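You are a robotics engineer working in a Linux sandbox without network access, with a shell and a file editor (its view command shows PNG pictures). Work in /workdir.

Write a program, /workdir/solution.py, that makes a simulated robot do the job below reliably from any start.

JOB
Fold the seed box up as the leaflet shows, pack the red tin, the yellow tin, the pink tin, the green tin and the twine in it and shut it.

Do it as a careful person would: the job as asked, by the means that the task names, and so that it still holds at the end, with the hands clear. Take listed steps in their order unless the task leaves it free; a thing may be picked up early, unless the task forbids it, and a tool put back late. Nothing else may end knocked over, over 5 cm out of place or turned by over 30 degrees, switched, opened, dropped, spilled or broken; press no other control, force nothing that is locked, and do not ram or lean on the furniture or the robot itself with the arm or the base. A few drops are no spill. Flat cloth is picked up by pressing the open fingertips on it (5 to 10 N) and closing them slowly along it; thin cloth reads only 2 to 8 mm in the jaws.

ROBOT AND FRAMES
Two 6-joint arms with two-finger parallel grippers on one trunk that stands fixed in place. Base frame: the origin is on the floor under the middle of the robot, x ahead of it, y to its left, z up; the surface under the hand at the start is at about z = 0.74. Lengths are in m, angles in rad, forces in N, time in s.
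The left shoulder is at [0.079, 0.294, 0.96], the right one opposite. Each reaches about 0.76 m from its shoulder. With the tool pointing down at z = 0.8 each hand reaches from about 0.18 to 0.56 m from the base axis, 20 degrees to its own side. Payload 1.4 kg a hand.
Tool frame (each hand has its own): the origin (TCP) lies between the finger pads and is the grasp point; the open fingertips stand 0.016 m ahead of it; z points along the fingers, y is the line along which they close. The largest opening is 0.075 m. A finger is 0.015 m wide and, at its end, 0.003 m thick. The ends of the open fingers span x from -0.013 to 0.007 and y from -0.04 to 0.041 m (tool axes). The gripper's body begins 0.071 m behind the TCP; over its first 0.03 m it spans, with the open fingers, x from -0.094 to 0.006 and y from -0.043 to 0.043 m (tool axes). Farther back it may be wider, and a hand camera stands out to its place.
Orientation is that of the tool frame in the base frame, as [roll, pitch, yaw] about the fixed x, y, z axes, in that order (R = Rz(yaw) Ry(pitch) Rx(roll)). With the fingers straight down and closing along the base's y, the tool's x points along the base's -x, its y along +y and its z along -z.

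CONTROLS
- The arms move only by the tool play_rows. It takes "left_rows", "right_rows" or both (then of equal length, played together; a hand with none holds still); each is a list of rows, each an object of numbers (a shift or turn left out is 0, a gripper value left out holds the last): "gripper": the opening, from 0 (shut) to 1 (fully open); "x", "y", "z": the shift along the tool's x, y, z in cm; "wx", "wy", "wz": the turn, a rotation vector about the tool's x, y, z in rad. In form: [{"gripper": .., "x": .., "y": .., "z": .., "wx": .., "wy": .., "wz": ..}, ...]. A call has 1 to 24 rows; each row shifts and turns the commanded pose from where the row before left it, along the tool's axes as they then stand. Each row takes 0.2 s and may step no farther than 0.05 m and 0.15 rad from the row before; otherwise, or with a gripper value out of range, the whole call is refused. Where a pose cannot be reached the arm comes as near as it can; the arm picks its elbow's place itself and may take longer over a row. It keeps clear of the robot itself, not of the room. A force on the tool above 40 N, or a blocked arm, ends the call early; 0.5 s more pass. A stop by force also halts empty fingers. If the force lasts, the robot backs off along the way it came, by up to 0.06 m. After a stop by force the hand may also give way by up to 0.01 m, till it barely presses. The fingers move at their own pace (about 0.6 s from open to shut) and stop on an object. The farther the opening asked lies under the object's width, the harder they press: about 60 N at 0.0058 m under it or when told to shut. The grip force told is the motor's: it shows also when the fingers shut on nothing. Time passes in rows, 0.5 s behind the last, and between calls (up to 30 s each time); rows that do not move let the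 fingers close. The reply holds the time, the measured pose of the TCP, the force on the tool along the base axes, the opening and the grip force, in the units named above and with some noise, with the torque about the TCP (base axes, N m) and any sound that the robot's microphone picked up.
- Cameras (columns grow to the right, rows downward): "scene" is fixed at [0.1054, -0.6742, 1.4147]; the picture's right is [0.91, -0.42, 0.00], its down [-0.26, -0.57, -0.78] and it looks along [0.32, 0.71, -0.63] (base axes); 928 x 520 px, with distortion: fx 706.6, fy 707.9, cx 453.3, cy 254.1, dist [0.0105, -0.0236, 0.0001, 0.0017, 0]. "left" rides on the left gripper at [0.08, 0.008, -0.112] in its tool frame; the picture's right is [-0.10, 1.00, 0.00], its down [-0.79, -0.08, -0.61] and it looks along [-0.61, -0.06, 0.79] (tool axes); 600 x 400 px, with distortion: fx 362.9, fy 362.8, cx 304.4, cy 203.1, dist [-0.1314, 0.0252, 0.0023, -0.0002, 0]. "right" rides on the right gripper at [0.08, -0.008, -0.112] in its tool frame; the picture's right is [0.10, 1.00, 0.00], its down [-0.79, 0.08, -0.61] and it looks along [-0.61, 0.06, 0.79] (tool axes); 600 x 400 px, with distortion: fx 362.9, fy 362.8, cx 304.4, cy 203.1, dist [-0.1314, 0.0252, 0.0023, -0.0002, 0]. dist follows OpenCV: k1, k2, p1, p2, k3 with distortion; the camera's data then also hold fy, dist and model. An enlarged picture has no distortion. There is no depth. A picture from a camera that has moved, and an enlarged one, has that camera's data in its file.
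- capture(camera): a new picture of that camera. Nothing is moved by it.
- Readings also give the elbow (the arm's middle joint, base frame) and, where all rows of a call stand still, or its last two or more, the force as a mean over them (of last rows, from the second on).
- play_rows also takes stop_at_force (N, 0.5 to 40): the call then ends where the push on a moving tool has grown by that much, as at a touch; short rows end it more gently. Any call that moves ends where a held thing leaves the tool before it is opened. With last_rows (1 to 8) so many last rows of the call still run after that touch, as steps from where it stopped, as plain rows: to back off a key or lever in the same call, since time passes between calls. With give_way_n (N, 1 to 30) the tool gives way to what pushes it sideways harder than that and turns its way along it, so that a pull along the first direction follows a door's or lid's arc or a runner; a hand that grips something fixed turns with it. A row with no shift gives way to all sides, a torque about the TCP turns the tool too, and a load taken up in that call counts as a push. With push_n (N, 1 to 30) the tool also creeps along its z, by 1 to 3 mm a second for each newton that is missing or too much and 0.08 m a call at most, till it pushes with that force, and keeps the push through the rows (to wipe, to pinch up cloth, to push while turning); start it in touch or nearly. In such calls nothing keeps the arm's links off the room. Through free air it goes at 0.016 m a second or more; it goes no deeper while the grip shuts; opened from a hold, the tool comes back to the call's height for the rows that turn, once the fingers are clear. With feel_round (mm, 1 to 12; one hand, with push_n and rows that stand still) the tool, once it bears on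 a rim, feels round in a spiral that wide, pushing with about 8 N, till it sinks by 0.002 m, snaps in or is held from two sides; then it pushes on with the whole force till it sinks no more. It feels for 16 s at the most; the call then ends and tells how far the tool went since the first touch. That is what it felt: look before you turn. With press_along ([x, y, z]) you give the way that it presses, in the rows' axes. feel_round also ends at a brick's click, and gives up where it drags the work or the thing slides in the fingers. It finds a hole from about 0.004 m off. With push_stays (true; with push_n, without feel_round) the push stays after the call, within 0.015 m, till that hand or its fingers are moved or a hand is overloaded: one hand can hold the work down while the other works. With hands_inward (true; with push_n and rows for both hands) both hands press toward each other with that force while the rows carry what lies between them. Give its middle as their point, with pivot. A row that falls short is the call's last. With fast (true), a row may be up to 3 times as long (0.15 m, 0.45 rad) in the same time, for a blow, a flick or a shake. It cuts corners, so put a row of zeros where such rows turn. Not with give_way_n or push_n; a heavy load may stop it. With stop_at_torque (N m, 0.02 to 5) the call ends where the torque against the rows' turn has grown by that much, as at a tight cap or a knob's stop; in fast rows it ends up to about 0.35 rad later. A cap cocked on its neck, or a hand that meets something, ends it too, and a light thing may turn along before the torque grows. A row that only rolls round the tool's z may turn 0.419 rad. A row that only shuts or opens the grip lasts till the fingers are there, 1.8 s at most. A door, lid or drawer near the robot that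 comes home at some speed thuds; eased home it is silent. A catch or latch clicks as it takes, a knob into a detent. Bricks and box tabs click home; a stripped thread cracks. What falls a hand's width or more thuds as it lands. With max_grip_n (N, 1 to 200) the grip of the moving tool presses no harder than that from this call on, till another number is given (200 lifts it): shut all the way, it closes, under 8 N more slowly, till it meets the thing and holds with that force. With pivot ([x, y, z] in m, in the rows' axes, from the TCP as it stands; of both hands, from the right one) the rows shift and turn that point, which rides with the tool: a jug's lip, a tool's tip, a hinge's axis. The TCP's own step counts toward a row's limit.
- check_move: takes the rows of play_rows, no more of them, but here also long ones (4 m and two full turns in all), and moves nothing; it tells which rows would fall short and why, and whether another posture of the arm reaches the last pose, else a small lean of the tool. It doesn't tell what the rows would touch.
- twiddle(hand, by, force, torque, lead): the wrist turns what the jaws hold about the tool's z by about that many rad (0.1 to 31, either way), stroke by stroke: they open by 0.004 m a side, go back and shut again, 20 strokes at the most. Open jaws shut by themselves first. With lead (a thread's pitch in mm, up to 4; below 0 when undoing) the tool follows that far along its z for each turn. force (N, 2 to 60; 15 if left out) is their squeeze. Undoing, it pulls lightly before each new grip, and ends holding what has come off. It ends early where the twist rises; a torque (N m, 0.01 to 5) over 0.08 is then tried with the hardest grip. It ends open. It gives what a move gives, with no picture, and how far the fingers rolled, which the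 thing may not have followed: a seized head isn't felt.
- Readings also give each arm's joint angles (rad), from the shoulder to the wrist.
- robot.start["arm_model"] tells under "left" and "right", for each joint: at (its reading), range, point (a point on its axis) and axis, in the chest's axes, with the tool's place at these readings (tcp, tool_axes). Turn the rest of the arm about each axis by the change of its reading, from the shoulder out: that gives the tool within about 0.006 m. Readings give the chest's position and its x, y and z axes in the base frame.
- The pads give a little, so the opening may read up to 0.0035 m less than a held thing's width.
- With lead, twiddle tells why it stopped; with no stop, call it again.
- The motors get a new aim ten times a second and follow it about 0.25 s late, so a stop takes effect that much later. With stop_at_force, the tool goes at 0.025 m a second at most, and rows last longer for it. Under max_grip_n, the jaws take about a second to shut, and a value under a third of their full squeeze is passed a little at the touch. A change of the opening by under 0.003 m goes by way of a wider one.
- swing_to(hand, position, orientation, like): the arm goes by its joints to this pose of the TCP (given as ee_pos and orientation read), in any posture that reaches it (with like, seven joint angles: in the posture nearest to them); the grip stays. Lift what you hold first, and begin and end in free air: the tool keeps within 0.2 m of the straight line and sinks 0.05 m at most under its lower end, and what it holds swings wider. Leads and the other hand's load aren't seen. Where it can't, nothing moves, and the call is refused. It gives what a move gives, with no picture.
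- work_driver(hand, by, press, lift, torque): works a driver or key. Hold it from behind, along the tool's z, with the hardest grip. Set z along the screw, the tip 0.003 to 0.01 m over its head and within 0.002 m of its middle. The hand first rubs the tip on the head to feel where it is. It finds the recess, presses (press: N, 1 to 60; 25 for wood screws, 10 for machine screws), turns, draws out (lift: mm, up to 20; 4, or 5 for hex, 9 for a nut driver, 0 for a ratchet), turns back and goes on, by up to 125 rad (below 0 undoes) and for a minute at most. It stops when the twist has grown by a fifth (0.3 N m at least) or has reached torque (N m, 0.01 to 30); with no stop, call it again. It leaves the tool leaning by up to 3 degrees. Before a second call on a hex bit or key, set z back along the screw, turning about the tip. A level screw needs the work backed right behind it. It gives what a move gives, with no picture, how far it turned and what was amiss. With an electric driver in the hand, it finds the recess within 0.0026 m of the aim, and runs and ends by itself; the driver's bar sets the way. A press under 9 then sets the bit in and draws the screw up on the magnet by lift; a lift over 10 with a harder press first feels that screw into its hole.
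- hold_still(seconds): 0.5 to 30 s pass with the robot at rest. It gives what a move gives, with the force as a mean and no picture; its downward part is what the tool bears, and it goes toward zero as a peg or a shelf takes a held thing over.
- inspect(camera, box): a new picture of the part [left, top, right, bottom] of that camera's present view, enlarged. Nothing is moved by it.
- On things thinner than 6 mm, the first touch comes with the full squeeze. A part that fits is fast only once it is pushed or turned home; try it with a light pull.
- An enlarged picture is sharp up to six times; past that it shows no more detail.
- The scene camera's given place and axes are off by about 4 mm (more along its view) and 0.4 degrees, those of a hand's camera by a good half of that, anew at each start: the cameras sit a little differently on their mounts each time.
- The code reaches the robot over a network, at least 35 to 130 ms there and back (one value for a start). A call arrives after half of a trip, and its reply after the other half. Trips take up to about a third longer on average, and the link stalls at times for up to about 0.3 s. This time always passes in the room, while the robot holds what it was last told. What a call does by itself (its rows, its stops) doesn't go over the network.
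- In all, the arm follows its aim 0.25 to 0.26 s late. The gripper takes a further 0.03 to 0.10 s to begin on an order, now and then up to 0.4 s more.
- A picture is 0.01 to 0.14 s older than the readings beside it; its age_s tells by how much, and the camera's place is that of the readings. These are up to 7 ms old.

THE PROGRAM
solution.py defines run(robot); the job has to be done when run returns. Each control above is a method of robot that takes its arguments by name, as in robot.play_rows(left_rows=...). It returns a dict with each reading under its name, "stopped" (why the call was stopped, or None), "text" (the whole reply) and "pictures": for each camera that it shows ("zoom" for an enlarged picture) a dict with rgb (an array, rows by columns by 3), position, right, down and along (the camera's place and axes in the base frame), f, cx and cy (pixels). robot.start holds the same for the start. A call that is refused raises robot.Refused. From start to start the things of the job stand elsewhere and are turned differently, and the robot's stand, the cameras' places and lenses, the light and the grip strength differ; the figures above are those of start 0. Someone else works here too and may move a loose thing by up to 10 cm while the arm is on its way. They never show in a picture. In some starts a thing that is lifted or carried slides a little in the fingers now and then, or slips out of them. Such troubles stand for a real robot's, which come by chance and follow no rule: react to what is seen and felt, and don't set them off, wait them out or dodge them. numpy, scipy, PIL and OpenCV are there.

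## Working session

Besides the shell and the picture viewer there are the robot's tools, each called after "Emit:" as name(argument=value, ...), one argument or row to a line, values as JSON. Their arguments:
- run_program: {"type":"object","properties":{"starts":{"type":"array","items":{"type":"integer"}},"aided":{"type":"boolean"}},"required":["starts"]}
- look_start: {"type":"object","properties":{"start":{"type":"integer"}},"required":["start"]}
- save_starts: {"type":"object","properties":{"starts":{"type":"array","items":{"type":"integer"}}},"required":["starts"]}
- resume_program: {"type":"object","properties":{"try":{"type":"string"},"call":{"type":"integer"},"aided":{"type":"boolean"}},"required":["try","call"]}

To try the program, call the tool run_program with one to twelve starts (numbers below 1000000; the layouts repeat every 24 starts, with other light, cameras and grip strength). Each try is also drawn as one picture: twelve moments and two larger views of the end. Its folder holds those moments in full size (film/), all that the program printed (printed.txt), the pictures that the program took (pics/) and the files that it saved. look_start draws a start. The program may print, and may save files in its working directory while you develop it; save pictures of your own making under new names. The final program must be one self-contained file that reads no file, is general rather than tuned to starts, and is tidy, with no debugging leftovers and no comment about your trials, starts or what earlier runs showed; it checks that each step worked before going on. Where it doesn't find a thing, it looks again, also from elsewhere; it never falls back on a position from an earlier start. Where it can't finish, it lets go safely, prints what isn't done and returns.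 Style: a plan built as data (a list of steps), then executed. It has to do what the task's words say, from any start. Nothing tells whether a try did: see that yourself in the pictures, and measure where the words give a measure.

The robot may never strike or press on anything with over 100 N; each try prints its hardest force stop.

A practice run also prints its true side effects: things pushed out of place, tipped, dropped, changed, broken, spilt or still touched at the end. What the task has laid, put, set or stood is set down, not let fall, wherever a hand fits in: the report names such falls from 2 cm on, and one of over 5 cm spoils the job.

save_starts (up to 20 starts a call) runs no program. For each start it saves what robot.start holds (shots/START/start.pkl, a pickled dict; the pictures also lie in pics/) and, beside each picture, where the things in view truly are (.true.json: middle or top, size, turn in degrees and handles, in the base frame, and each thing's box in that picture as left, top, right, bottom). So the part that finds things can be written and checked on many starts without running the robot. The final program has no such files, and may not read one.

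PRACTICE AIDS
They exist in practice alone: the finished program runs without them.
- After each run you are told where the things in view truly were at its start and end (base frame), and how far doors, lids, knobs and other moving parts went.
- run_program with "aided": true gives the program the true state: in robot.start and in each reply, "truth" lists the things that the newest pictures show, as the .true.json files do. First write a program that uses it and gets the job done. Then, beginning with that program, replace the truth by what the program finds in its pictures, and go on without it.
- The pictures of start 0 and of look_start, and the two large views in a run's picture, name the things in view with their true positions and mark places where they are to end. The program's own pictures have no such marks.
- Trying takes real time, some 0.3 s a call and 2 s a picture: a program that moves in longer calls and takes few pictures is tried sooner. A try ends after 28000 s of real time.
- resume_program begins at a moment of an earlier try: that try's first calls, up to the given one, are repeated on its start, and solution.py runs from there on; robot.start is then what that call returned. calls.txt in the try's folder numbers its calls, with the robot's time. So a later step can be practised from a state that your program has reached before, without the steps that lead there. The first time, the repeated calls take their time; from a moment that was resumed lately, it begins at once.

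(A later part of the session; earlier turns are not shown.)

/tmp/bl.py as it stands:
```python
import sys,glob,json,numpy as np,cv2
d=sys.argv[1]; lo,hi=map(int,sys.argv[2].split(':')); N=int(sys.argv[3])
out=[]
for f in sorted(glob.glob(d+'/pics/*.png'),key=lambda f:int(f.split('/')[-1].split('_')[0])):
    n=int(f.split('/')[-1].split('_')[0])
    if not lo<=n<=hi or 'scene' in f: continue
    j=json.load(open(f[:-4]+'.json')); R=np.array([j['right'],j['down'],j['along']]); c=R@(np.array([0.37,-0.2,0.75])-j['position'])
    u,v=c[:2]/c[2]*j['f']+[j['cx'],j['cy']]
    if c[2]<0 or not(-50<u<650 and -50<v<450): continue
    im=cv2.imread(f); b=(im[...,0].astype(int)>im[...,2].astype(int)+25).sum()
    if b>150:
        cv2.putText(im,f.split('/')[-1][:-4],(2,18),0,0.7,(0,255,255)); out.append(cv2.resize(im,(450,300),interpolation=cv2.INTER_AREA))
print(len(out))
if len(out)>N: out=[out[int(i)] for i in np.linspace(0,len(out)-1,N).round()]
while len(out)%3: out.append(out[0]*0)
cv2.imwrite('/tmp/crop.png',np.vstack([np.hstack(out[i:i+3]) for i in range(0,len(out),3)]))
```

View /tmp/crop.png

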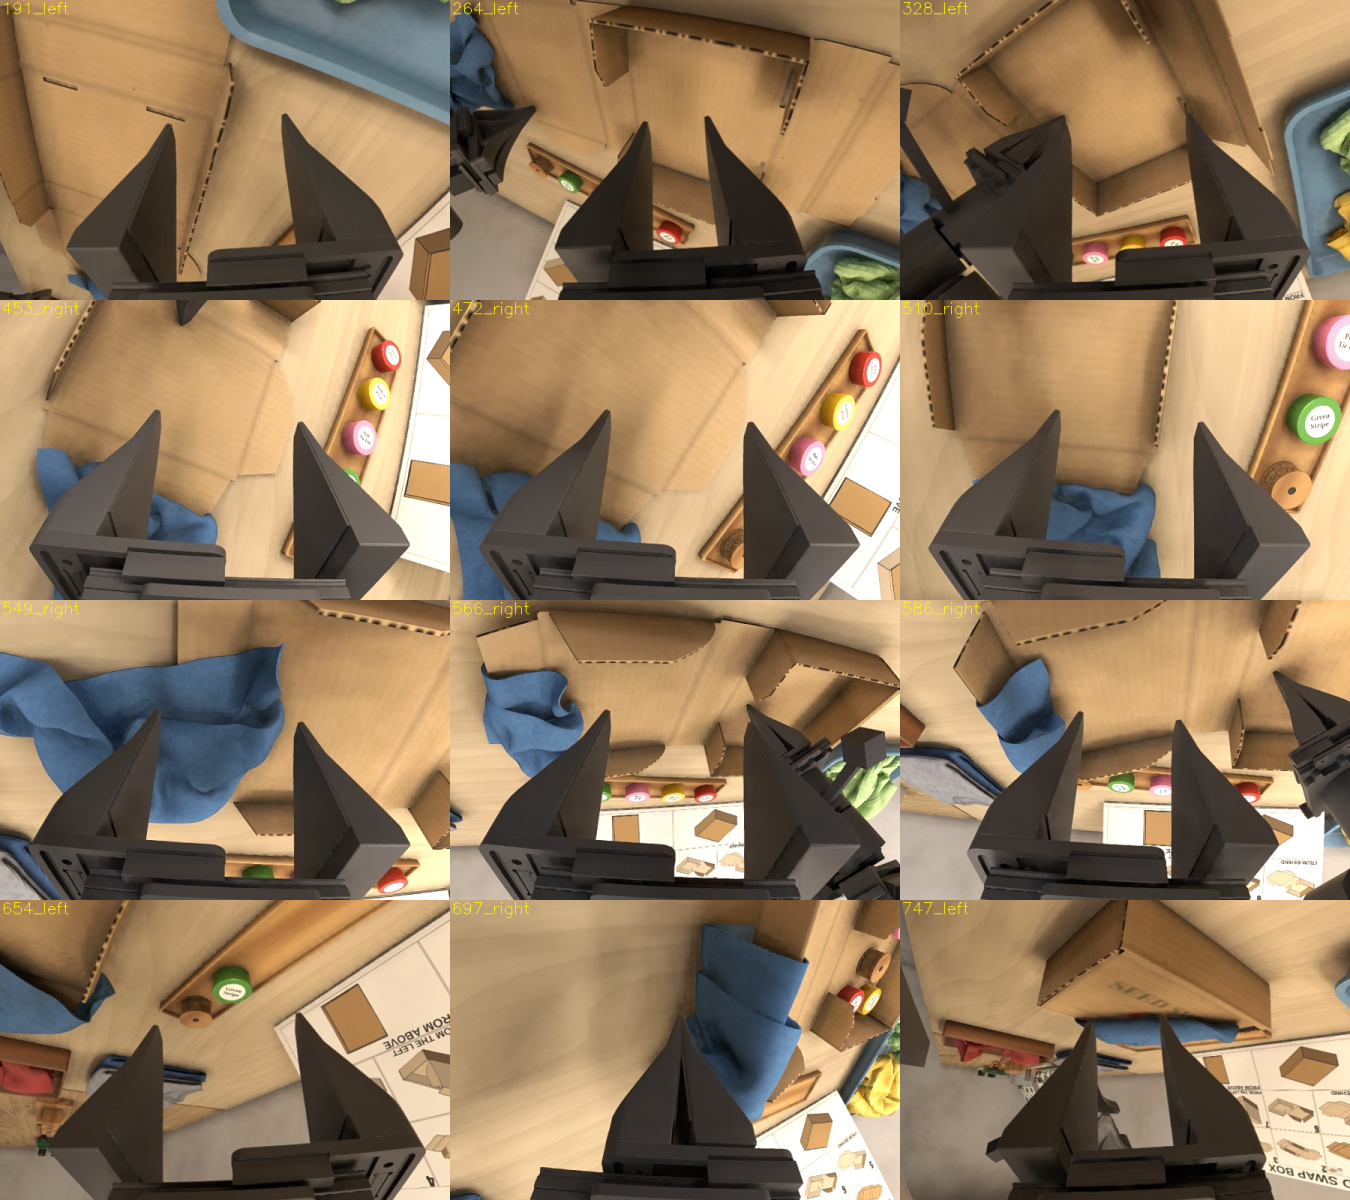

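```bash
cd /workdir; python3 /tmp/bl.py runs/072_start72 0:9999 12; cp /tmp/crop.png /tmp/c1.png; python3 /tmp/bl.py runs/072_start75 0:9999 9; sed -n 700,992p dev/job.py
```

```text
69
57
                             spots, [{'back': 60}])
        hand = crease.hand
        for attempt in range(6):
            crease.follow(self.world)
            if crease.rest[2] > 50:
                break
            if crease.height() < 22:
                if attempt and crease.height() < 6:
                    self.lift_edge(crease, 1.0)
                self.bend(crease, 32, 0.25)
                expected = {'back': 4, 'lid': 4}
            else:
                self.engage(crease, 18)
                keys, angles = [], crease.bent(top(crease))
                for angle, force, crease.overlap in zip(np.linspace(crease.rest[0], angles[0], 5)[1:], (0.3, 0.5, 0.7, 0.8), (18, 20, 24, 28)):
                    keys.append(crease.arc(angle, force, 3.5, speed=0.09))
                self.move(hand, *keys)
                (x, z), _, _ = crease.touch(angles, 24)
                angle, slope = angles[0] + 0.74 * angles[1], min(angles.sum(), 70)
                self.move(hand, crease.outer(x, z, 20, slope - 90, (-1, 0.5), grip=20), crease.held(angle, slope, -1, grip=0, rest=4), max_grip_n=50)
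                self.check_grip(crease)
                self.move(hand, crease.held(56, 64, -1, 4, speed=0.08), crease.held(63, 68, -1.5, 8, speed=0.08, rest=8))
                way_down = (56, 68, 0, 3), (48, 70, 0.5), (38, 75, 1), (26, 80, 1.5), (16, 88, 1.5), (10, 100, 2), (9, 122, 2)
                self.move(hand, *[crease.held(*k, speed=0.1) for k in way_down])
                self.wait(3)
                self.move(hand, *[crease.held(*k, speed=0.1) for k in ((14, 110, 1), (22, 92, 0))])
                key = crease.held(22, 92, grip=50, rest=2)
                self.move(hand, key, Key(pose(key.T[:3, :3], key.T[:3, 3] + 0.06 * UP), speed=0.1), max_grip_n=200)
                expected = {'back': 15, 'lid': 8, 'flap': 62}
            self.look(hand, expected)
        else:
            raise Trouble('the flap does not stay up')
        self.unpin()

    def grasp_room(self, hand, name, foot, bearing, pitch, opening):
        """The room (m) that a hand has when it comes down round a thing that stands at this foot."""
        arm, frames = self.hands[hand], self.world.frames()
        (q, reach), (_, above) = (arm.joints(grasp(foot, bearing, pitch, height).T) for height in (0, CARRY))
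        if min(reach, above) < 0.03:
            return -1.0
        centres, radii = shape = balls(arm, q, opening / 1000)
        others = np.array([place for other, place in self.world.feet().items() if other != name])
        beside, over = cdist(centres[:, :2], others[:, :2]) - 0.0215, centres[:, 2:] - others[:, 2] - 0.022
        goods = np.min(np.hypot(np.maximum(beside, 0), np.maximum(over, 0)) - radii[:, None])
        del frames['floor']
        return min(reach / 10, goods + 0.003, self.world.gap_to_room(shape, picking=True), self.world.gap_to_box(shape, frames) + 0.002,
                   gap_to_robot(balls(arm, q, opening / 1000, as_read=True)) + 0.002)

    def grasp_stance(self, hand, name, foot, pitch, opening):
        """The room, the bearing and the pitch of the best way in which a hand so pitched comes down round a thing."""
        natural = np.degrees(np.arctan2(*(foot - SHOULDER[hand])[1::-1]))
        return max((min(self.grasp_room(hand, name, foot, natural + turn, pitch, opening), 0.008) - 1e-5 * abs(turn) - self.whim() / 3, natural + turn, pitch)
                   for turn in range(-90, 91, 15))

    def plan_carry(self, name, spots):
        """The hand, its bearing and pitch at the thing and at its new place, and that place; None if there is no way."""
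        foot, best = self.world.feet()[name], (0.0, None)
        for hand, pitch in product(HANDS, PITCHES):
            room, *take = self.grasp_stance(hand, name, foot, pitch, 60)
            for rank, place in enumerate(spots):
                cost = 2e-4 * rank + 2e-5 * abs(pitch - 20)
                if room - cost > best[0]:
                    there, *put = self.grasp_stance(hand, name, apply(self.world.box, place), pitch, 44)
                    best = max(best, (min(room, there) - cost, (hand, take, put, place)), key=lambda b: b[0])
        if DEV: print('carry', name, round(1000 * best[0], 1), best[1] and f'{best[1][0]} {np.round(best[1][1])} {np.round(best[1][2])} {1000 * best[1][3][:2]}')
        return best[1] if best[0] > 0.003 else None

    def carry_over(self, hand, start, end):
        """Takes a held thing from over one place to over another, as low as the box allows; both are (foot, bearing, pitch)."""
        arm, frames, ways = self.hands[hand], self.world.frames(), []
        gate = apply(self.world.box, [0.15, 0.01, 0])
        for rise, feet in product((12, 30, 50, 70), ([start[0], end[0]], [start[0], gate, end[0]])):
            lengths = np.r_[0, np.cumsum(np.linalg.norm(np.diff(feet, axis=0), axis=1))]
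            keys, room = [], 0.014
            for length in np.linspace(0, lengths[-1], 3 + int(lengths[-1] / 0.03))[1:]:
                foot = np.array([np.interp(length, lengths, part) for part in np.transpose(feet)])
                height = CARRY + rise * min(1, length / 0.03, (lengths[-1] - length) / 0.03)
                keys.append(grasp(foot, np.interp(length, lengths[[0, -1]], (start[1], end[1])), start[2], height, speed=0.15))
                q, reach = arm.joints(keys[-1].T)
                hand_shape, thing = balls(arm, q, arm.width), (foot + height / 1000 * UP + TIN_RIM, 0.004)
                room = min(room, reach / 2, self.world.gap_to_box(hand_shape, frames), self.world.gap_to_box(thing, frames), self.world.gap_to_room(hand_shape))
            ways.append((room - 5e-5 * rise - 0.005 * lengths[-1], keys))
        if DEV: print('way', [round(1000 * w[0]) for w in ways])
        self.move(hand, *max(ways, key=lambda way: way[0])[1])

    def seize(self, hand, name, foot, *stance):
        """Comes down round a thing and grips it; where the jaws' width tells that they are off its middle, it grips anew."""
        def key(back, height=0, **how):
            return grasp(foot - back / 1000 * np.r_[direction(stance[0]), 0], *stance, height, **how)
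        self.router.go(**{hand: key(4, CARRY).T})
        self.move(hand, key(4, 45, grip=60, speed=0.08), key(4, 24, speed=0.05))
        self.hands.settle([hand], within=0.0015, tries=2)
        for back in (4, 10, -3):
            self.move(hand, key(back, 7, speed=0.04), key(back, 7, grip=50, rest=1))
            self.hands.settle([hand], within=0.0015, tries=1)
            self.move(hand, key(back, speed=0.02))
            self.move(hand, key(back, grip=0, rest=6), max_grip_n=40)
            if -0.0035 < self.hands[hand].width - GOODS[name][1] < 0.003:
                return
            self.open_to(hand, 54)
        raise Trouble(f'the {name} is not in the fingers')

    def lower(self, hand, foot, *stance):
        self.move(hand, grasp(foot, *stance, 28, speed=0.06))
        self.hands.settle([hand], within=0.002, tries=1)
        self.move(hand, grasp(foot, *stance, 6, speed=0.04), grasp(foot, *stance, -1, speed=0.02), grasp(foot, *stance, -1, push=(0, 0, -3), rest=2))

    def release(self, hand, foot, *stance):
        self.move(hand, grasp(foot, *stance, -1, push=(0, 0, -1), grip=50, rest=3), grasp(foot, *stance, 25, speed=0.05),
                  grasp(foot, *stance, CARRY + 10, speed=0.1), grasp(foot, *stance, CARRY + 10, grip=75, rest=2), max_grip_n=200)

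    def put_back(self, hand, name, foot, take, put):
        """Sets a thing that is still held down where it was taken; one that has slipped out is expected below the hand."""
        arm = self.hands[hand]
        middle = apply(arm.T, [0, 0, 0.008])
        here = np.r_[middle[:2], foot[2]]
        if arm.width < 0.03 or self.hands.reading[hand + '_finger_force'] < 10:
            self.world.goods[name] = here
            return
        if middle[2] < foot[2] + CARRY / 1000:
            self.hands.travel(hand, [arm.joints(grasp(here, *put, CARRY).T)[0]])
        self.router.go(**{other_hand(hand): None})
        self.carry_over(hand, (here, *put), (foot, *take))
        self.lower(hand, foot, *take)
        self.release(hand, foot, *take)

    def find(self, hand, name, *stance):
        """Looks closely at a thing, to make sure that it stands where it was seen last and can be taken in this stance."""
        before = self.world.feet()[name]
        self.open_to(hand, 75)
        self.router.go(**{other_hand(hand): None})
        foot = self.world.goods[name] = self.eyes.sight(hand, name, before, stance[0])
        self.world.packed.pop(name, None)
        if np.linalg.norm(foot - before) > 0.012 or self.grasp_room(hand, name, foot, *stance, 60) == -1:
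            raise Moved(f'the {name} is not quite where it was seen before')
        return foot

    def well_in_reach(self, name):
        foot = self.world.goods[name] + [0.008, 0, 0]
        return any(self.grasp_stance(hand, name, foot, pitch, 60)[0] > -1 for pitch, hand in product(PITCHES[::-1], HANDS))

    def draw_near(self, name, on_tray):
        """Draws the tray a little nearer, and with it a thing that is too far off, by sliding a neighbour against its rim."""
        goods = self.world.goods
        neighbours = sorted((other for other in on_tray if other != name), key=lambda other: np.linalg.norm(goods[other] - goods[name]))
        for other, pitch, hand in product(neighbours[:2], PITCHES, HANDS):
            room, *take = self.grasp_stance(hand, other, goods[other], pitch, 60)
            if room > 0.005:
                break
        else:
            return
        foot = self.find(hand, other, *take)
        row = unit(goods[name] - foot)
        inward = np.cross(UP, row) * np.sign(row[1])
        self.seize(hand, other, foot, *take)
        pull, slack = self.pulls.pop(0)
        for thing in on_tray:
            goods[thing] = goods[thing] + inward * (pull if thing == other else (pull - slack) * (1 + (goods[thing] - foot) @ row / 0.3))
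        self.move(hand, grasp(goods[other], *take, push=2 * inward - UP, speed=0.03, rest=2))
        self.release(hand, goods[other], *take)
        goods[name] = self.eyes.sight(hand, name, goods[name], take[0])

    def carry(self, name, hand, take, put, place):
        """Looks closely at a thing, picks it up, looks at the box and sets the thing down in it."""
        foot = self.find(hand, name, *take)
        self.seize(hand, name, foot, *take)
        self.move(hand, grasp(foot, *take, 15, speed=0.04), grasp(foot, *take, CARRY, speed=0.08))
        try:
            self.carry_over(hand, (foot, *take), (apply(self.world.box, place), *put))
            self.hands.settle([hand], within=0.003, tries=1)
            fit = self.eyes.track(hand, [], False, most=1)
            if fit:
                self.eyes.accept(fit)
            else:
                self.look(other_hand(hand), back=False)
            target = apply(self.world.box, place)
            self.lower(hand, target, *put)
        except Trouble:
            self.put_back(hand, name, foot, take, put)
            raise
        self.world.goods[name] = target
        self.release(hand, target, *put)
        self.world.goods[name] = self.eyes.sight(hand, name, target, put[0])
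        place = apply(inverse(self.world.box), self.world.goods[name])
        if abs(place[0]) > 0.066 or not -0.048 < place[1] < 0.034:
            raise Trouble(f'the {name} is not well inside the box')
        self.world.packed[name] = place

    def pack(self, name):
        """Brings a thing to a free corner of the box, by way of its middle if need be; the last one stays there."""
        self.touched, on_tray = [], [other for other in GOODS if other not in self.world.packed]
        for other in on_tray:
            if self.pulls and not self.well_in_reach(other):
                self.draw_near(other, on_tray)
        taken = np.array([place for other, place in self.world.packed.items() if other != name] + [np.ones(3)])
        corners = [place for place in CORNERS if cdist([place], taken).min() > 0.035]
        plan = corners and self.plan_carry(name, corners)
        if not plan:
            plan = self.plan_carry(name, [MIDDLE])
            if plan and corners:
                self.carry(name, *plan)
                plan = self.plan_carry(name, corners)
        if not plan:
            self.place('flap')
            raise Trouble(f'the hands cannot bring the {name} into the box')
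        self.carry(name, *plan)

    def shut(self):
        """One hand pushes the lid over and backs the box; the other straddles the lid's front edge and leads the flap in."""
        def options(hand, name, keys):
            return self.ways([way for way in self.creases(name, (0, 25, -25)) if way[1].hand == hand], keys)

        def in_front():
            return self.arrange(options('left', 'front', lambda c: [c.on_rim(0), c.on_rim(70), c.astride(40, 62, 10, 30), c.astride(14, 108), c.flush(0)])).stance

        def behind():
            return options('right', 'back', lambda c: c.over_lid() + [c.behind_lid(*k) for k in LID_WAY[::2]]) if in_front() else []
        if self.world.shut():
            return
        rear, _ = self.make_room(behind)
        fore, self.touched = in_front(), ['back', 'lid', 'flap']
        for hand in HANDS:
            self.open_to(hand, 0)
        self.router.go(left=fore.on_rim(70).T, right=rear.over_lid()[0].T)
        self.look('right')
        for crease in (rear, fore):
            crease.follow(self.world)
        self.swing_lid(rear, fore)
        self.tuck_flap(rear, fore)
        self.wait(5)
        self.look('left', {'back': 90, 'lid': 90}, back=False)
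        if not self.world.shut():
            raise Trouble('the lid does not stay shut')

    def swing_lid(self, rear, fore):
        """Pins the front wall and pushes the lid over, low down, so that the back wall stands before the wings come in."""
        self.move('left', fore.on_rim(20, speed=0.1), fore.on_rim(6, speed=0.04))
        self.hands.settle(['left'], within=0.002, tries=2)
        self.move('left', fore.on_rim(-1, speed=0.015), fore.on_rim(-1, 3, rest=1), fore.on_rim(-1, 6), fore.on_rim(-1, 12, rest=1))
        start = rear.rest[:2]
        self.move('right', *rear.over_lid(), *[rear.behind_lid(*start + s * ((56, 34) - start), 130, speed=0.08) for s in np.linspace(0, 1, 5)])
        push = np.array([-1, -0.5])
        for k in LID_WAY:
            self.move('right', rear.behind_lid(*k, push, speed=0.06), loose=True)
            push = np.clip(0.3 * push + 0.7 * rear.needed(self.hands['right']), (-6, -4), (0, 1.5))
        square = direction(240)
        self.move('right', rear.behind_lid(*LID_WAY[-1], np.clip(push @ square, 1, 4) * direction(255), rest=1), loose=True)
        self.move('left', fore.on_rim(-1, 5), fore.on_rim(0, rest=1), fore.on_rim(20, speed=0.08), fore.middle(70, 110, 0, -35), fore.astride(40, 62, 10, 50))
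        self.world.fold['back'] = 90
        self.look('left', {'lid': 55, 'flap': self.world.fold['flap']})
        if self.world.fold['back'] + self.world.fold['lid'] < 120:
            raise Trouble('the lid has sprung back')
        for crease in (rear, fore):
            crease.follow(self.world)

    def tuck_flap(self, rear, fore):
        """Holds the lid down with one finger, bends the flap in with the other, and presses the lid flush with the front wall."""
        move, left = partial(self.move, loose=True), self.hands['left']
        slope, flap = 90 - self.world.fold['lid'], self.world.fold['flap']
        (x, z), (c, s) = rear.fingertip(self.hands['right']), cos_sin(44)
        opening = np.clip((1.5 - x) / c, 30, 75)

        def backing(height, force, down=0, off=0, **how):
            return rear.outer(1.5 + off, height, opening, -44, (-force, -down), grip=opening, **how)
        move('right', backing(z - opening * s, 0.7, -self.hands['right'].push[2], rest=2))
        move('left', fore.astride(slope, flap, 10, 8, speed=0.08))
        self.hands.settle(['left'], within=0.002, tries=2)
        move('left', *[fore.astride(s, flap, 10, push=(0, -f), speed=0.04) for s, f in zip(np.linspace(slope, 26, 4), (0, 0.5, 1, 1.5))])
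        move('right', backing(43, 1, speed=0.04, rest=1))
        snap(self, 0.16)
        for deepest, most in ((108, 5), (114, 6.5), (120, 8)):
            down, needed = 1.5, 0
            for s, f, least in [(26, flap, 0), (25, 80, 0.8), (24, 95, 1.5)] + [(23, deepest, 2.2)] * 2 + [(19, deepest, 2.2)] + [(14, deepest - 3, 2.2)] * 2:
                force = np.clip(0.85 * needed, least, most)
                self.hands.move({'left': [fore.astride(s, f, push=(-force, -down), speed=0.03, rest=1)], 'right': [backing(43, force + 1)]}, loose=True)
                needed, down = -fore.needed(left)[0] * (f > 90), np.clip(0.3 - left.needed()[2], 1, down + 1.2)
                rep(self, 'left'); rep(self, 'right')
            if (left.tip - apply(left.goal, TIP))[2] < 0.0045:
                break
            self.hands.move({'left': [fore.astride(24, 95, push=(-1, -1), speed=0.04), fore.astride(26, flap, 6, push=(0, -1), rest=2)],
                             'right': [backing(43, 1)]}, loose=True)
        else:
            raise Trouble('the flap does not go in')
        snap(self, 0.16)
        self.hands.move({'left': [fore.astride(13, 92, 1, push=(0, -down), speed=0.06), fore.flush(12, down, 42, -12, speed=0.08), fore.flush(9, down, 40, rest=1)],
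                         'right': [backing(43, 1.5)]}, loose=True)
        rep(self, 'left'); rep(self, 'right')
        for s, force in ((4, 4), (0, 6), (0, 9)):
            move('left', fore.flush(s, force, speed=0.04, rest=2))
        snap(self, 0.16)
        self.wait(4)
        self.hands.move({'left': [fore.flush(0, 3), fore.flush(0, rest=1), fore.middle(-22, 125, speed=0.06)],
                         'right': [backing(43, 0, rest=1), backing(50, 0, off=14), backing(110, 0, off=34)]}, loose=True)
```

View /tmp/c1.png

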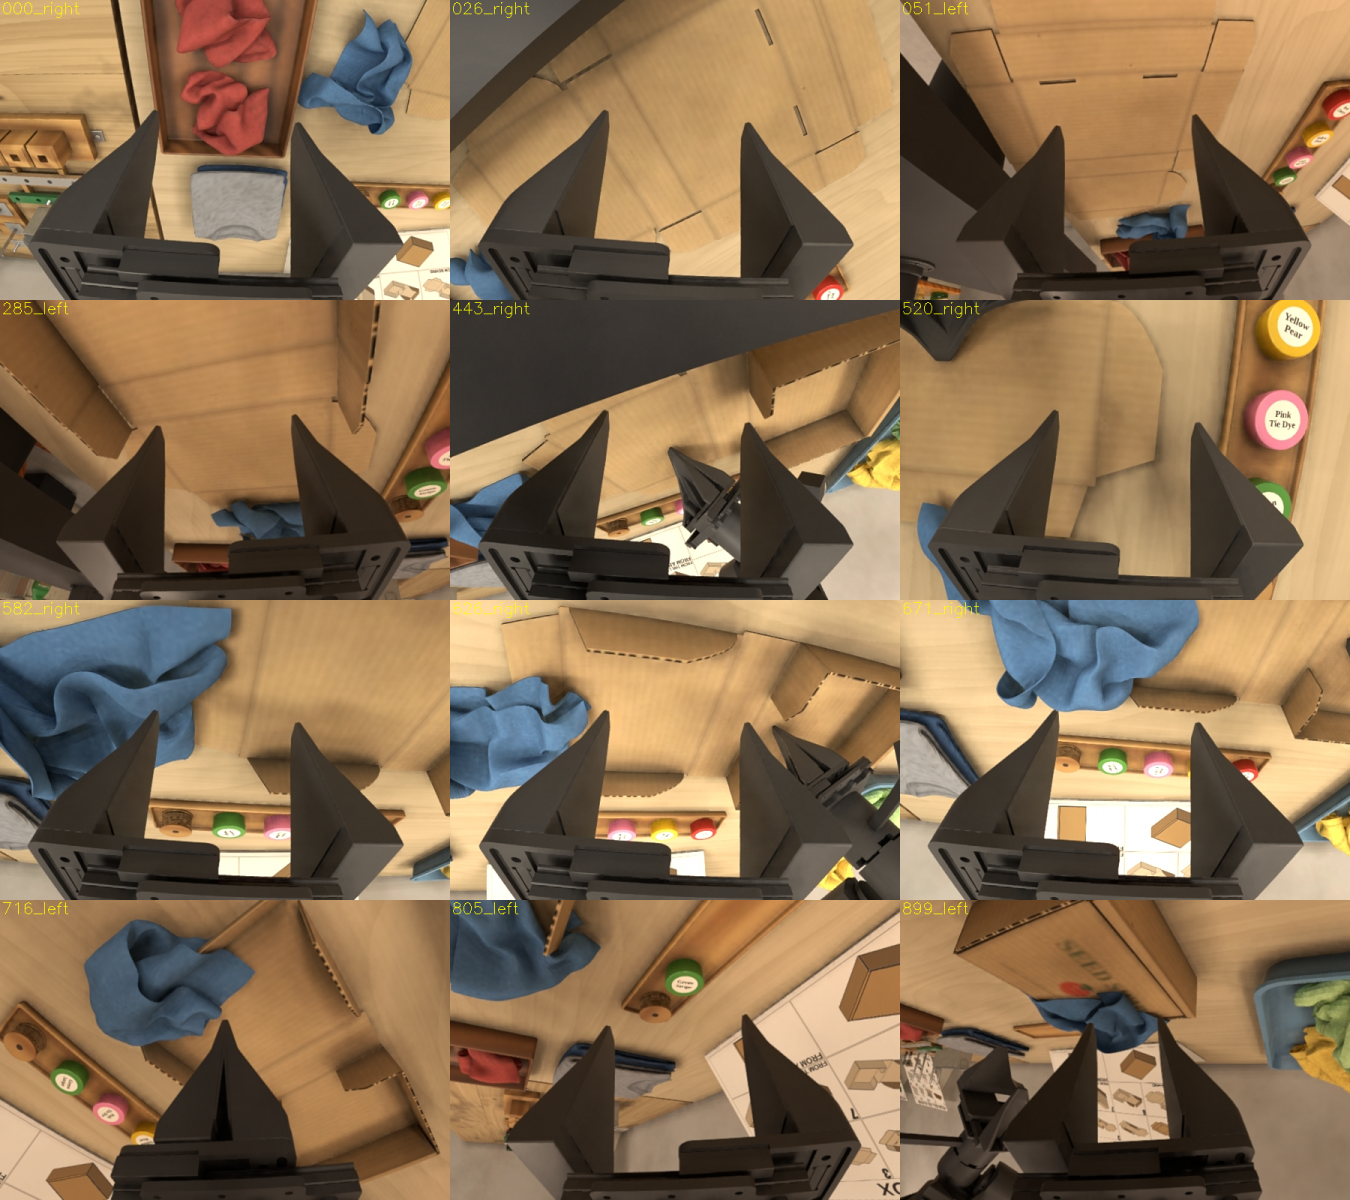

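```bash
cd /workdir; cat runs/072_start73/printed.txt; ls runs/072_start73/pics/*.png | sed 's/.*\///' | sort -n | tail -40 | tr '\n' ' '; cat dev/goods.py | sed -n 45,88p; cat /tmp/ch.py | head -40; ls dev/sv shots
```

```text
front wall up: stopped in row 8 (right hand): the arm was blocked (hand on something outside); the commanded pose is now the measured one
pack the twine: the twine is not quite where it was seen before
lid over and flap tucked in: the lid does not stay shut
lid over and flap tucked in: the hands cannot get at the box where it lies
lid over and flap tucked in: the hands cannot get at the box where it lies
lid over and flap tucked in: the hands cannot get at the box where it lies
lid over and flap tucked in: the hands cannot get at the box where it lies
lid over and flap tucked in: the hands cannot get at the box where it lies
lid over and flap tucked in: the hands cannot get at the box where it lies
lid over and flap tucked in: the hands cannot get at the box where it lies
lid over and flap tucked in: the hands cannot get at the box where it lies
Not done: lid over and flap tucked in
647_left.png 653_left.png 655_left.png 666_left.png 672_left.png 674_left.png 687_left.png 693_left.png 695_left.png 697_left.png 699_left.png 701_left.png 713_left.png 719_left.png 725_right.png 727_right.png 729_right.png 749_left.png 751_left.png 775_left.png 777_left.png 779_left.png 786_left.png 788_left.png 790_left.png 795_left.png 797_left.png 799_left.png 801_left.png 803_left.png 805_left.png 807_left.png 811_left.png 813_left.png 816_left.png 818_left.png 820_left.png 822_left.png 824_left.png 826_left.png         darkest = cv2.erode(cv2.blur(light, (2, 2)), (np.abs(np.hypot(*np.mgrid[-9:10, -9:10]) - 8) < 1).astype(np.uint8))
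        score = 2 * (darkest - ring_mean(light, 0, 2)) - 3 * ring_spread(light, 6, 16) - 5 * ring_spread(colour, 6, 16)
        score *= (ring_mean(colour, 6, 16) @ [1, -1] > 0.5) & (ring_spread(light, 6, 16) < 0.14) & (ring_spread(light, 22, 25) > 0.05)
    score = cv2.GaussianBlur((score * (ring_mean(in_sight(view, points).astype(np.float32), 0, 19) > 0.97)).astype(np.float32), (5, 5), 1)
    i, j = np.unravel_index(score.argmax(), score.shape)
    if score[i, j] < 0.2:
        return None
    near = np.s_[max(i - 3, 0):i + 4, max(j - 3, 0):j + 4]
    weight = np.maximum(score[near] - 0.8 * score[i, j], 0).ravel()
    return np.average(points[near].reshape(-1, 3), 0, weight) - height * UP, score[i, j]


def bare_table(views, box):
    """The cells of the table that some picture shows in the colour of wood or card."""
    floor = apply(box, np.stack(np.meshgrid(np.linspace(-0.08, 0.08, 9), np.linspace(-0.26, 0.1, 19), [0.0]), -1)[:, :, 0])
    bare = np.zeros(GRID.shape[:2], bool)
    for hand in HANDS:
        own = [view for view in views if view.posture[0] == hand]
        logs = [np.log(cv2.blur(view.rgb.astype(np.float32), (3, 3)) + 4) for view in own]
        card = np.median(np.concatenate([sample(view, log[..., ::2] - log[..., 1:2], floor)[in_sight(view, floor)] for view, log in zip(own, logs)]), 0)
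        for view, log in zip(own, logs):
            like = np.all(np.abs(log[..., ::2] - log[..., 1:2] - card - [-0.03, 0.04]) < [0.08, 0.13], 2)
            if like.mean() > 0.02:
                like &= log.mean(2) > np.percentile(log.mean(2)[like], 75) - 0.7
                bare |= (sample(view, cv2.erode(like.astype(np.float32), np.ones((3, 3))), GRID) > 0.9) & in_sight(view, GRID)
    parts = ndi.label(ndi.binary_opening(ndi.binary_closing(np.pad(bare, 4, 'edge'), np.ones((3, 3))), np.ones((4, 4))))[0][4:-4, 4:-4]
    return parts == np.bincount(parts[parts > 0]).argmax()


def table_edge(bare, box):
    """How far ahead of the robot the table begins, by its nearest bare cells beside the blank."""
    nearest = GRID[bare.argmax(0), np.arange(bare.shape[1])][bare.any(0)]
    beside = np.min([beyond_outline(name, apply(inverse(box), nearest)) for name in PANELS], 0) > 0.015
    return np.percentile(nearest[beside, 0], 20)


def clutter_heights(bare, feet):
    """How high things may stand where the table is not bare: low round the goods, tall behind them, where the leaflet is."""
    depth = ndi.distance_transform_edt(~bare) * CELL
    distance = cdist(GRID.reshape(-1, 3)[:, :2], feet[:, :2])
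    nearest, away = feet[distance.argmin(1)].reshape(GRID.shape), distance.min(1).reshape(bare.shape)
    behind = (GRID[..., 0] > nearest[..., 0] + 0.05) & (np.abs(GRID[..., 1] - np.median(feet[:, 1])) < 0.3)
    heights = np.where(behind, np.minimum(0.01 + 2.7 * depth, 0.28), np.minimum(0.03 + depth, 0.1)) * ~bare
    return np.where(away < 0.025, 0.027, np.where(away < 0.062, 0.012 * ~bare, heights))
exec(open('/tmp/fm.py').read().split("if __name__=='__main__':\n  J=")[0])
import time
def loadsv(s):
    J=load('069_start13/ck_1_*'); d=pickle.load(open(f'/workdir/dev/sv/{s}.pkl','rb'))
    vars(J.world).update(d['world']); J.world.clutter=J.world.clutter.astype(np.float32)
    for h in HANDS: J.hands[h].error=d['errors'][h]
    def drag(goal):
        try: Job.drag(J,goal)
        except Stop: J.world.box=goal; J.log.append('>(%.0f %.0f %.0f)'%(*(1000*goal[:2,3]),np.degrees(yaw_of(goal))))
        except Cramped: J.log.append('>x'); raise
    def stop(*a,**k): raise Stop
    J.drag=drag; J.open_to=stop; J.log=[]
    return J
if __name__=='__main__':
  for s in sys.argv[2:]:
    J=loadsv(s); t=time.process_time()
    for k in eval(sys.argv[1]):
        state(J,k)
        if k in(2,11,13): print=lambda *a,**k:0; J.place(*PLAN[k][2:]); print=builtins.print; continue
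        out=[]; print=lambda *a,**k:out.append(' '.join(map(str,a))); probe(J,*STEPS[k]); print=builtins.print
        o=out[-1]
        if 'TROUBLE' in o: J.log.append(f'{k}:XXXX'); continue
        m=re.search(r"(\w)\w+', (-?\d+), (-?\d+), (-?\d+)",o); pitch=int(m[3] if 4<=k<=7 else m[4])
        J.log.append(f"{k}:{1000*float(o.split()[1]):.0f}{m[1]}{pitch}")
    print(s,*J.log,'cpu',round(time.process_time()-t),flush=True)
dev/sv:
13.pkl
14.pkl
15.pkl
17.pkl
18.pkl
19.pkl
20.pkl
21.pkl
48.pkl
49.pkl
50.pkl
51.pkl
52.pkl
53.pkl
54.pkl
55.pkl
56.pkl
57.pkl
58.pkl
59.pkl

shots:
0
1
10
11
2
3
4
5
6
7
8
9
```

```bash
cd /workdir; cat > /tmp/sh.py <<'E'
import sys,glob,cv2,numpy as np
d=sys.argv[1]; out=[]; cols=3 if len(sys.argv)>6 else 2; W=1350//cols
for n in sys.argv[2:]:
    f=glob.glob(f'{d}/pics/{int(n):03d}_*.png')[0]; im=cv2.imread(f); cv2.putText(im,f.split('/')[-1][:-4],(2,18),0,0.7,(0,255,255)); out.append(cv2.resize(im,(W,W*2//3),interpolation=cv2.INTER_AREA))
while len(out)%cols: out.append(out[0]*0)
cv2.imwrite('/tmp/crop.png',np.vstack([np.hstack(out[i:i+cols]) for i in range(0,len(out),cols)]))
E
python3 /tmp/sh.py runs/072_start73 719 749 751 775 777 779 786 788 790; sed -n 752,775p runs/072_start73/calls.txt | cut -c1-200
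```

```text
752 1302.1 s play_rows
753 1303.2 s play_rows
754 1308.1 s play_rows
755 1308.1 s capture
756 1313.8 s play_rows
757 1313.9 s capture
758 1327.2 s play_rows
759 1327.3 s capture
760 1332.3 s play_rows
761 1332.3 s capture
762 1344.9 s play_rows
763 1345.0 s capture
764 1349.7 s play_rows
765 1349.7 s capture
766 1362.2 s play_rows
767 1362.3 s capture
768 1365.0 s play_rows
769 1365.1 s capture
770 1375.8 s play_rows
```

View /tmp/crop.png

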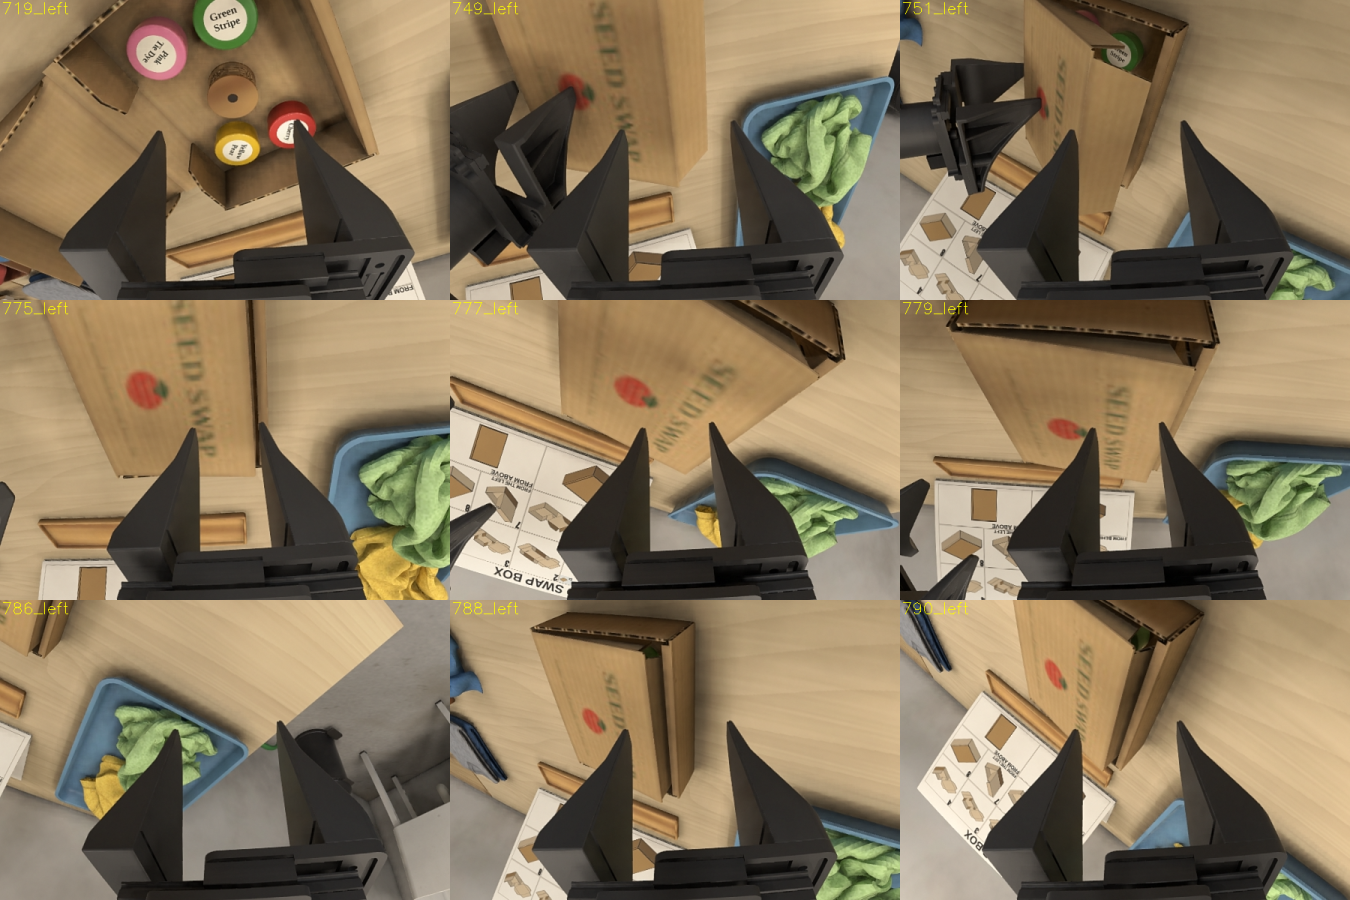

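```bash
cd /workdir; cat dev/box.py | sed -n 1,45p; cat dev/dbg.py; cat dev/d1.py dev/d7.py dev/mk dev/lg dev/sm; for d in runs/070_start* runs/067_start*; do echo $d; awk '/== 19/{f=1} f&&/look/{print; exit}' $d/printed.txt | cut -c1-250; done
```

```text
# The blank in its own frame (mm): u across it (far side positive), v toward the front wall, w up.
CARD = 0.003
MID = TABLE + CARD / 2


def mirrored(points):
    return [(-u, v) for u, v in points]


def both_halves(points):
    return points + mirrored(points)[::-1]


def make_panels():
    panels = {
        'floor': (None, (0, 0), (1, 0), both_halves([(96.5, -76.5), (96.5, 76.5)])),
        'front': ('floor', (0, 76.6), (1, 0), both_halves([(97, 76.6), (97, 127.8)])),
        'top': ('front', (0, 127.8), (1, 0), both_halves([(93.5, 127.8), (93.5, 134.2)])),
        'inner': ('top', (0, 134.2), (1, 0), both_halves([(93.5, 134.2), (91.5, 184)])),
        'back': ('floor', (0, -76.6), (-1, 0), both_halves([(97, -127.8), (97, -76.6)])),
        'lid': ('back', (0, -127.8), (-1, 0), both_halves([(92.5, -271), (92.5, -127.8)])),
        'flap': ('lid', (0, -271), (-1, 0), both_halves([(74, -314.5), (86, -271)])),
    }
    ear = [(100, 73.3), (146, 73.3), (146, 114), (137, 132), (100, 132)]
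    wing = [(92.5, -265), (134.5, -249), (134.5, -182), (123, -159), (109, -141.5), (92.5, -133.5)]
    for s, name in ((1, 'far'), (-1, 'near')):
        def put(points, t=1):
            return [(s * u, t * v) for u, v in points][::s * t]
        side = name + ' side'
        panels[side] = ('floor', (96.5 * s, 0), (0, -s), put([(96.5, -73.3), (148, -73.3), (148, 73.3), (96.5, 73.3)]))
        panels[name + ' front ear'] = (side, (0, 73.3), (1, 0), put(ear))
        panels[name + ' back ear'] = (side, (0, -73.3), (-1, 0), put(ear, -1))
        panels[name + ' wing'] = ('lid', (92.5 * s, 0), (0, -s), put(wing))
    return {k: (parent, np.array([*p, 0]) / 1000, np.array([*a, 0.0]), np.array(outline, float) / 1000)
            for k, (parent, p, a, outline) in panels.items()}


PANELS = make_panels()


def panel_frames(T, angles):
    """The place of each panel's flat coordinates, for a box at T with these fold angles (rad)."""
    frames = {}
    for name, (parent, point, axis, _) in PANELS.items():
        if parent is None:
import pickle, time, builtins, os, glob, traceback
TRIES=9; DEV=True
_LOG=open('log.txt','w')
def print(*a,**k): builtins.print(*a,file=_LOG,flush=True)
np.set_printoptions(precision=1, suppress=True, linewidth=200)
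TNAMES={'left side':'far side','right side':'near side','left front ear':'far front ear','left back ear':'far back ear','right front ear':'near front ear','right back ear':'near back ear','front wall':'front','wall top':'top','inner wall':'inner','back wall':'back','lid':'lid','lid flap':'flap','left lid wing':'far wing','right lid wing':'near wing'}
short=lambda n:n if ' ' not in n else ''.join(w[0] for w in n.split()).upper()
LAST={}; GAUGE=[np.eye(4)]
def true_folds(r): return {TNAMES[t['name'][9:]]:t['now'] for t in r.get('truth') or [] if t['name'].startswith('seed box') and t['name'][9:] in TNAMES}
def true_box(r):
    b={t['name']:t for t in r.get('truth') or []}.get('seed box')
    return None if b is None else box_frame(b['centre'][0],b['centre'][1],np.radians(b['yaw']-180))
def tr(r):
    out=[]; T={t['name']:t for t in r.get('truth') or []}; b=T.get('seed box')
    if b:
        s=f"box {b['centre'][0]*1000:.0f} {b['centre'][1]*1000:.0f} {b['yaw']%360-180:.0f}"+(f" tilt {b['tilt']}" if b['tilt'] else '')
        if LAST.get('box')!=s: out.append(s); LAST['box']=s
    for n,a in true_folds(r).items():
        if abs(LAST.get(n,0)-a)>1.0: out.append(f"{short(n)}={a:.0f}"); LAST[n]=a
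    for n in GOODS:
        if n in T:
            c=np.array(T[n]['centre'])*1000
            if n in LAST and np.abs(c-LAST[n]).max()>2.5: out.append(f"{n.split()[0]} {c.round().astype(int)}"+(f" tilt {T[n]['tilt']}" if T[n]['tilt']>3 else '')); LAST[n]=c
            LAST.setdefault(n,c)
    return ' '.join(out)
def rep(J,h,label=''):
    H=J.hands; B=J.world.box; a=H[h]; t=apply(inverse(B)@a.T,a.point)*1000; g=apply(inverse(B)@a.goal,a.point)*1000
    f=lambda v:' '.join(f'{x:.0f}' for x in v).replace('-0 ','0 ')
    print(f"[{H.reading['time_s']:.0f}]{label} {h[0].upper()} {f(t)} e {f(t-g)} w{a.width*1000:.1f}/{H.reading[h+'_finger_force']:.0f} n {f(B[:3,:3].T@a.needed())} |",tr(H.reading),*[l for l in H.reading['text'].split('\n') if 'click' in l or 'thud' in l])
def keep(E,view,reply):
    E.reply=reply; v=copy.copy(view); n=len(glob.glob('v*.pkl'))
    pickle.dump(dict(view=vars(v),box=E.world.box,fold=dict(E.world.fold),true_box=true_box(reply),true_fold=true_folds(reply),truth=reply.get('truth'),time=E.hands.reading['time_s'],errors={h:E.hands[h].error for h in HANDS}),open(f'v{n:03}.pkl','wb'))
def report_survey(E,n):
    b=true_box(E.reply)
    if b is not None: GAUGE[0]=E.world.box@inverse(b); e=inverse(b)@E.world.box; print('survey',n,'shots; gauge',(1000*e[:2,3]).round(1),np.degrees(yaw_of(e)).round(1),tr(E.reply))
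def report_look(E):
    r=E.reply; b=true_box(r); s=''
    if b is not None: e=inverse(GAUGE[0]@b)@E.world.box; s=f'err {1000*e[0,3]:.0f} {1000*e[1,3]:.0f} {np.degrees(yaw_of(e)):.0f}'
    print(f"look v{len(glob.glob('v*.pkl'))-1}",s,*[f'{short(n)}:{E.world.fold[n]:.0f}/{a:.0f}' for n,a in true_folds(r).items() if abs(E.world.fold[n]-a)>3.5],'|',tr(r))
def report_good(E,name,seen):
    t={t['name']:t for t in E.reply.get('truth') or []}.get(name)
    print(f"good v{len(glob.glob('v*.pkl'))-1}",name,seen and round(float(seen[1]),2),t and seen and (1000*(seen[0]-apply(GAUGE[0],t['centre']))[:2]).round(),'|',tr(E.reply))
def snap(J,r=0.22,c=(0,0,0.03)):
    v=SCENE[0]; p=apply(J.world.box,c); u=v.project(p); k=r*v.f[0]/np.linalg.norm(p-v.T[:3,3])
    try: J.robot.inspect(camera='scene',box=[int(max(0,u[0]-k)),int(max(0,u[1]-k*.56)),int(min(927,u[0]+k)),int(min(519,u[1]+k*.56))])
    except Exception: pass
SCENE=[]
class Counted:
    def __init__(s,robot,n=0): s.r=robot; s.n=n; s.start=robot.start; s.Refused=robot.Refused
    def __getattr__(s,k):
        def f(**a): s.n+=1; return getattr(s.r,k)(**a)
        return f
def dev_run(robot,plan,until=99):
    here=os.path.basename(os.getcwd()); st=here.split('start')[-1]; first=0; t=robot.start['time_s']; R=Counted(robot)
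    if t>0:
        def key(p): return abs(float(p.split('_')[-1][:-4])-t)
        best=min(sorted(glob.glob(f'/workdir/runs/*_start{st}/ck_*.pkl'))[::-1],key=key); c=pickle.load(open(best,'rb')); print('resume',best,t)
        R.start=c['start']; R.n=c['n']; J=Job(R); first=c['step']; GAUGE[0]=c['gauge']
        for h in HANDS: vars(J.hands[h]).update(c['arms'][h])
        vars(J.world).update(c['world']); J.world.clutter=J.world.clutter.astype(np.float32); vars(J).update(c['job']); J.hands.take(robot.start)
    else: J=Job(R)
    SCENE.append(View(R.start['pictures']['scene']))
    for k,(title,step,*args) in enumerate(plan):
        if k<first or k>=until: continue
        print('==',k,title); t0=time.process_time(); fails=0; attempt=0
        while fails<TRIES:
            try:
                J.setbacks=attempt; attempt+=1
                if attempt>1: J.recover()
                step(J,*args); break
            except (Trouble,robot.Refused) as e:
                fails+=0.5 if isinstance(e,Moved) else 1; print('TROUBLE',traceback.extract_tb(e.__traceback__)[1:4].__repr__().replace('FrameSummary file ','').replace(os.getcwd(),'').replace('solution.py, line ','').replace('/','')[-120:],str(e)[:200],'|',tr(J.hands.reading)); snap(J)
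            except Exception: print('TROUBLE',traceback.format_exc()[-700:]); return
        else: print('GIVEN UP'); return
        J.hands.take(R.hold_still(seconds=0.5))
        job={k:v for k,v in vars(J).items() if k not in('robot','hands','world','router','eyes','hold')}
        pickle.dump(dict(start=R.start,n=R.n,step=k+1,gauge=GAUGE[0],arms={h:vars(J.hands[h]) for h in HANDS},world={**vars(J.world),'clutter':J.world.clutter.astype(np.float16)},job=job),open(f"ck_{k+1}_{J.hands.reading['time_s']}.pkl",'wb'))
        print(f"-- call {R.n} t {J.hands.reading['time_s']:.0f} cpu {time.process_time()-t0:.0f}")
    if until>len(plan): J.router.go(left=None,right=None); snap(J,0.16); print('DONE')
def run(robot): dev_run(robot,PLAN)
def shove_to(J,x,y,yaw): J.shove(box_frame(x,y,np.radians(yaw)))
def trial(J):
    b=J.world.box; P=J.world.free_places(J.eyes.chance,200); g=min(P,key=lambda p:np.linalg.norm(p[:2,3]-b[:2,3]-[0.04,0.03])+0.2*abs(yaw_of(p)-0.5*yaw_of(b)))
    print('goal',(1000*g[:2,3]).round(),np.degrees(yaw_of(g)).round())
    with suppress(Moved): J.shove(g)
    print('got',(1000*J.world.box[:2,3]).round(),np.degrees(yaw_of(J.world.box)).round())
def run(robot): dev_run(robot,[PLAN[0],PLAN[1] if '52' in os.getcwd() else ('shove',trial),PLAN[1]],3)
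#!/bin/bash
cd /workdir/dev; for f in kin cam box mot world flat track goods eyes job plan dbg "$@"; do cat $f.py; echo; echo; done > ../solution.py; python3 -m py_compile ../solution.py
#!/bin/bash
# lg RUN starts... (F=pattern to start from, N=lines, A=1 all lines)
r=$1; shift; for s in "$@"; do echo "## $s"; sed -n "/${F:-.}/,\$p" /workdir/runs/${r}_start$s/log.txt | if [ -z "$A" ]; then grep -v "^\[.*| $\|^look $"; else cat; fi | cut -c1-200 | head -${N:-90}; done
#!/bin/bash
# sm RUN starts...: time per step and troubles
r=$1; shift; for s in "$@"; do echo -n "## $s: "; grep -E "^(==|--|TROUBLE|GIVEN|DONE)" /workdir/runs/${r}_start$s/log.txt | sed -E 's/hand out of reach, approached as far as the arm can: row [0-9]+//; s/; the commanded pose is now the measured one//' | cut -c1-${W:-190} | awk '/^==/{n=$2; t=$0; next} /^--/{printf "%s:%d ", n, $5-p; p=$5; next} /^TROUBLE/{print "\n   (" n ") " substr($0,9); next} {printf "%s", $0}'; echo; done
runs/070_start13
runs/070_start14
runs/070_start15
runs/070_start17
runs/070_start19
runs/070_start20
runs/067_start48
runs/067_start49
runs/067_start50
runs/067_start51
runs/067_start52
runs/067_start53
runs/067_start54
runs/067_start55
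runs/067_start56
runs/067_start57
runs/067_start58
runs/067_start59
```

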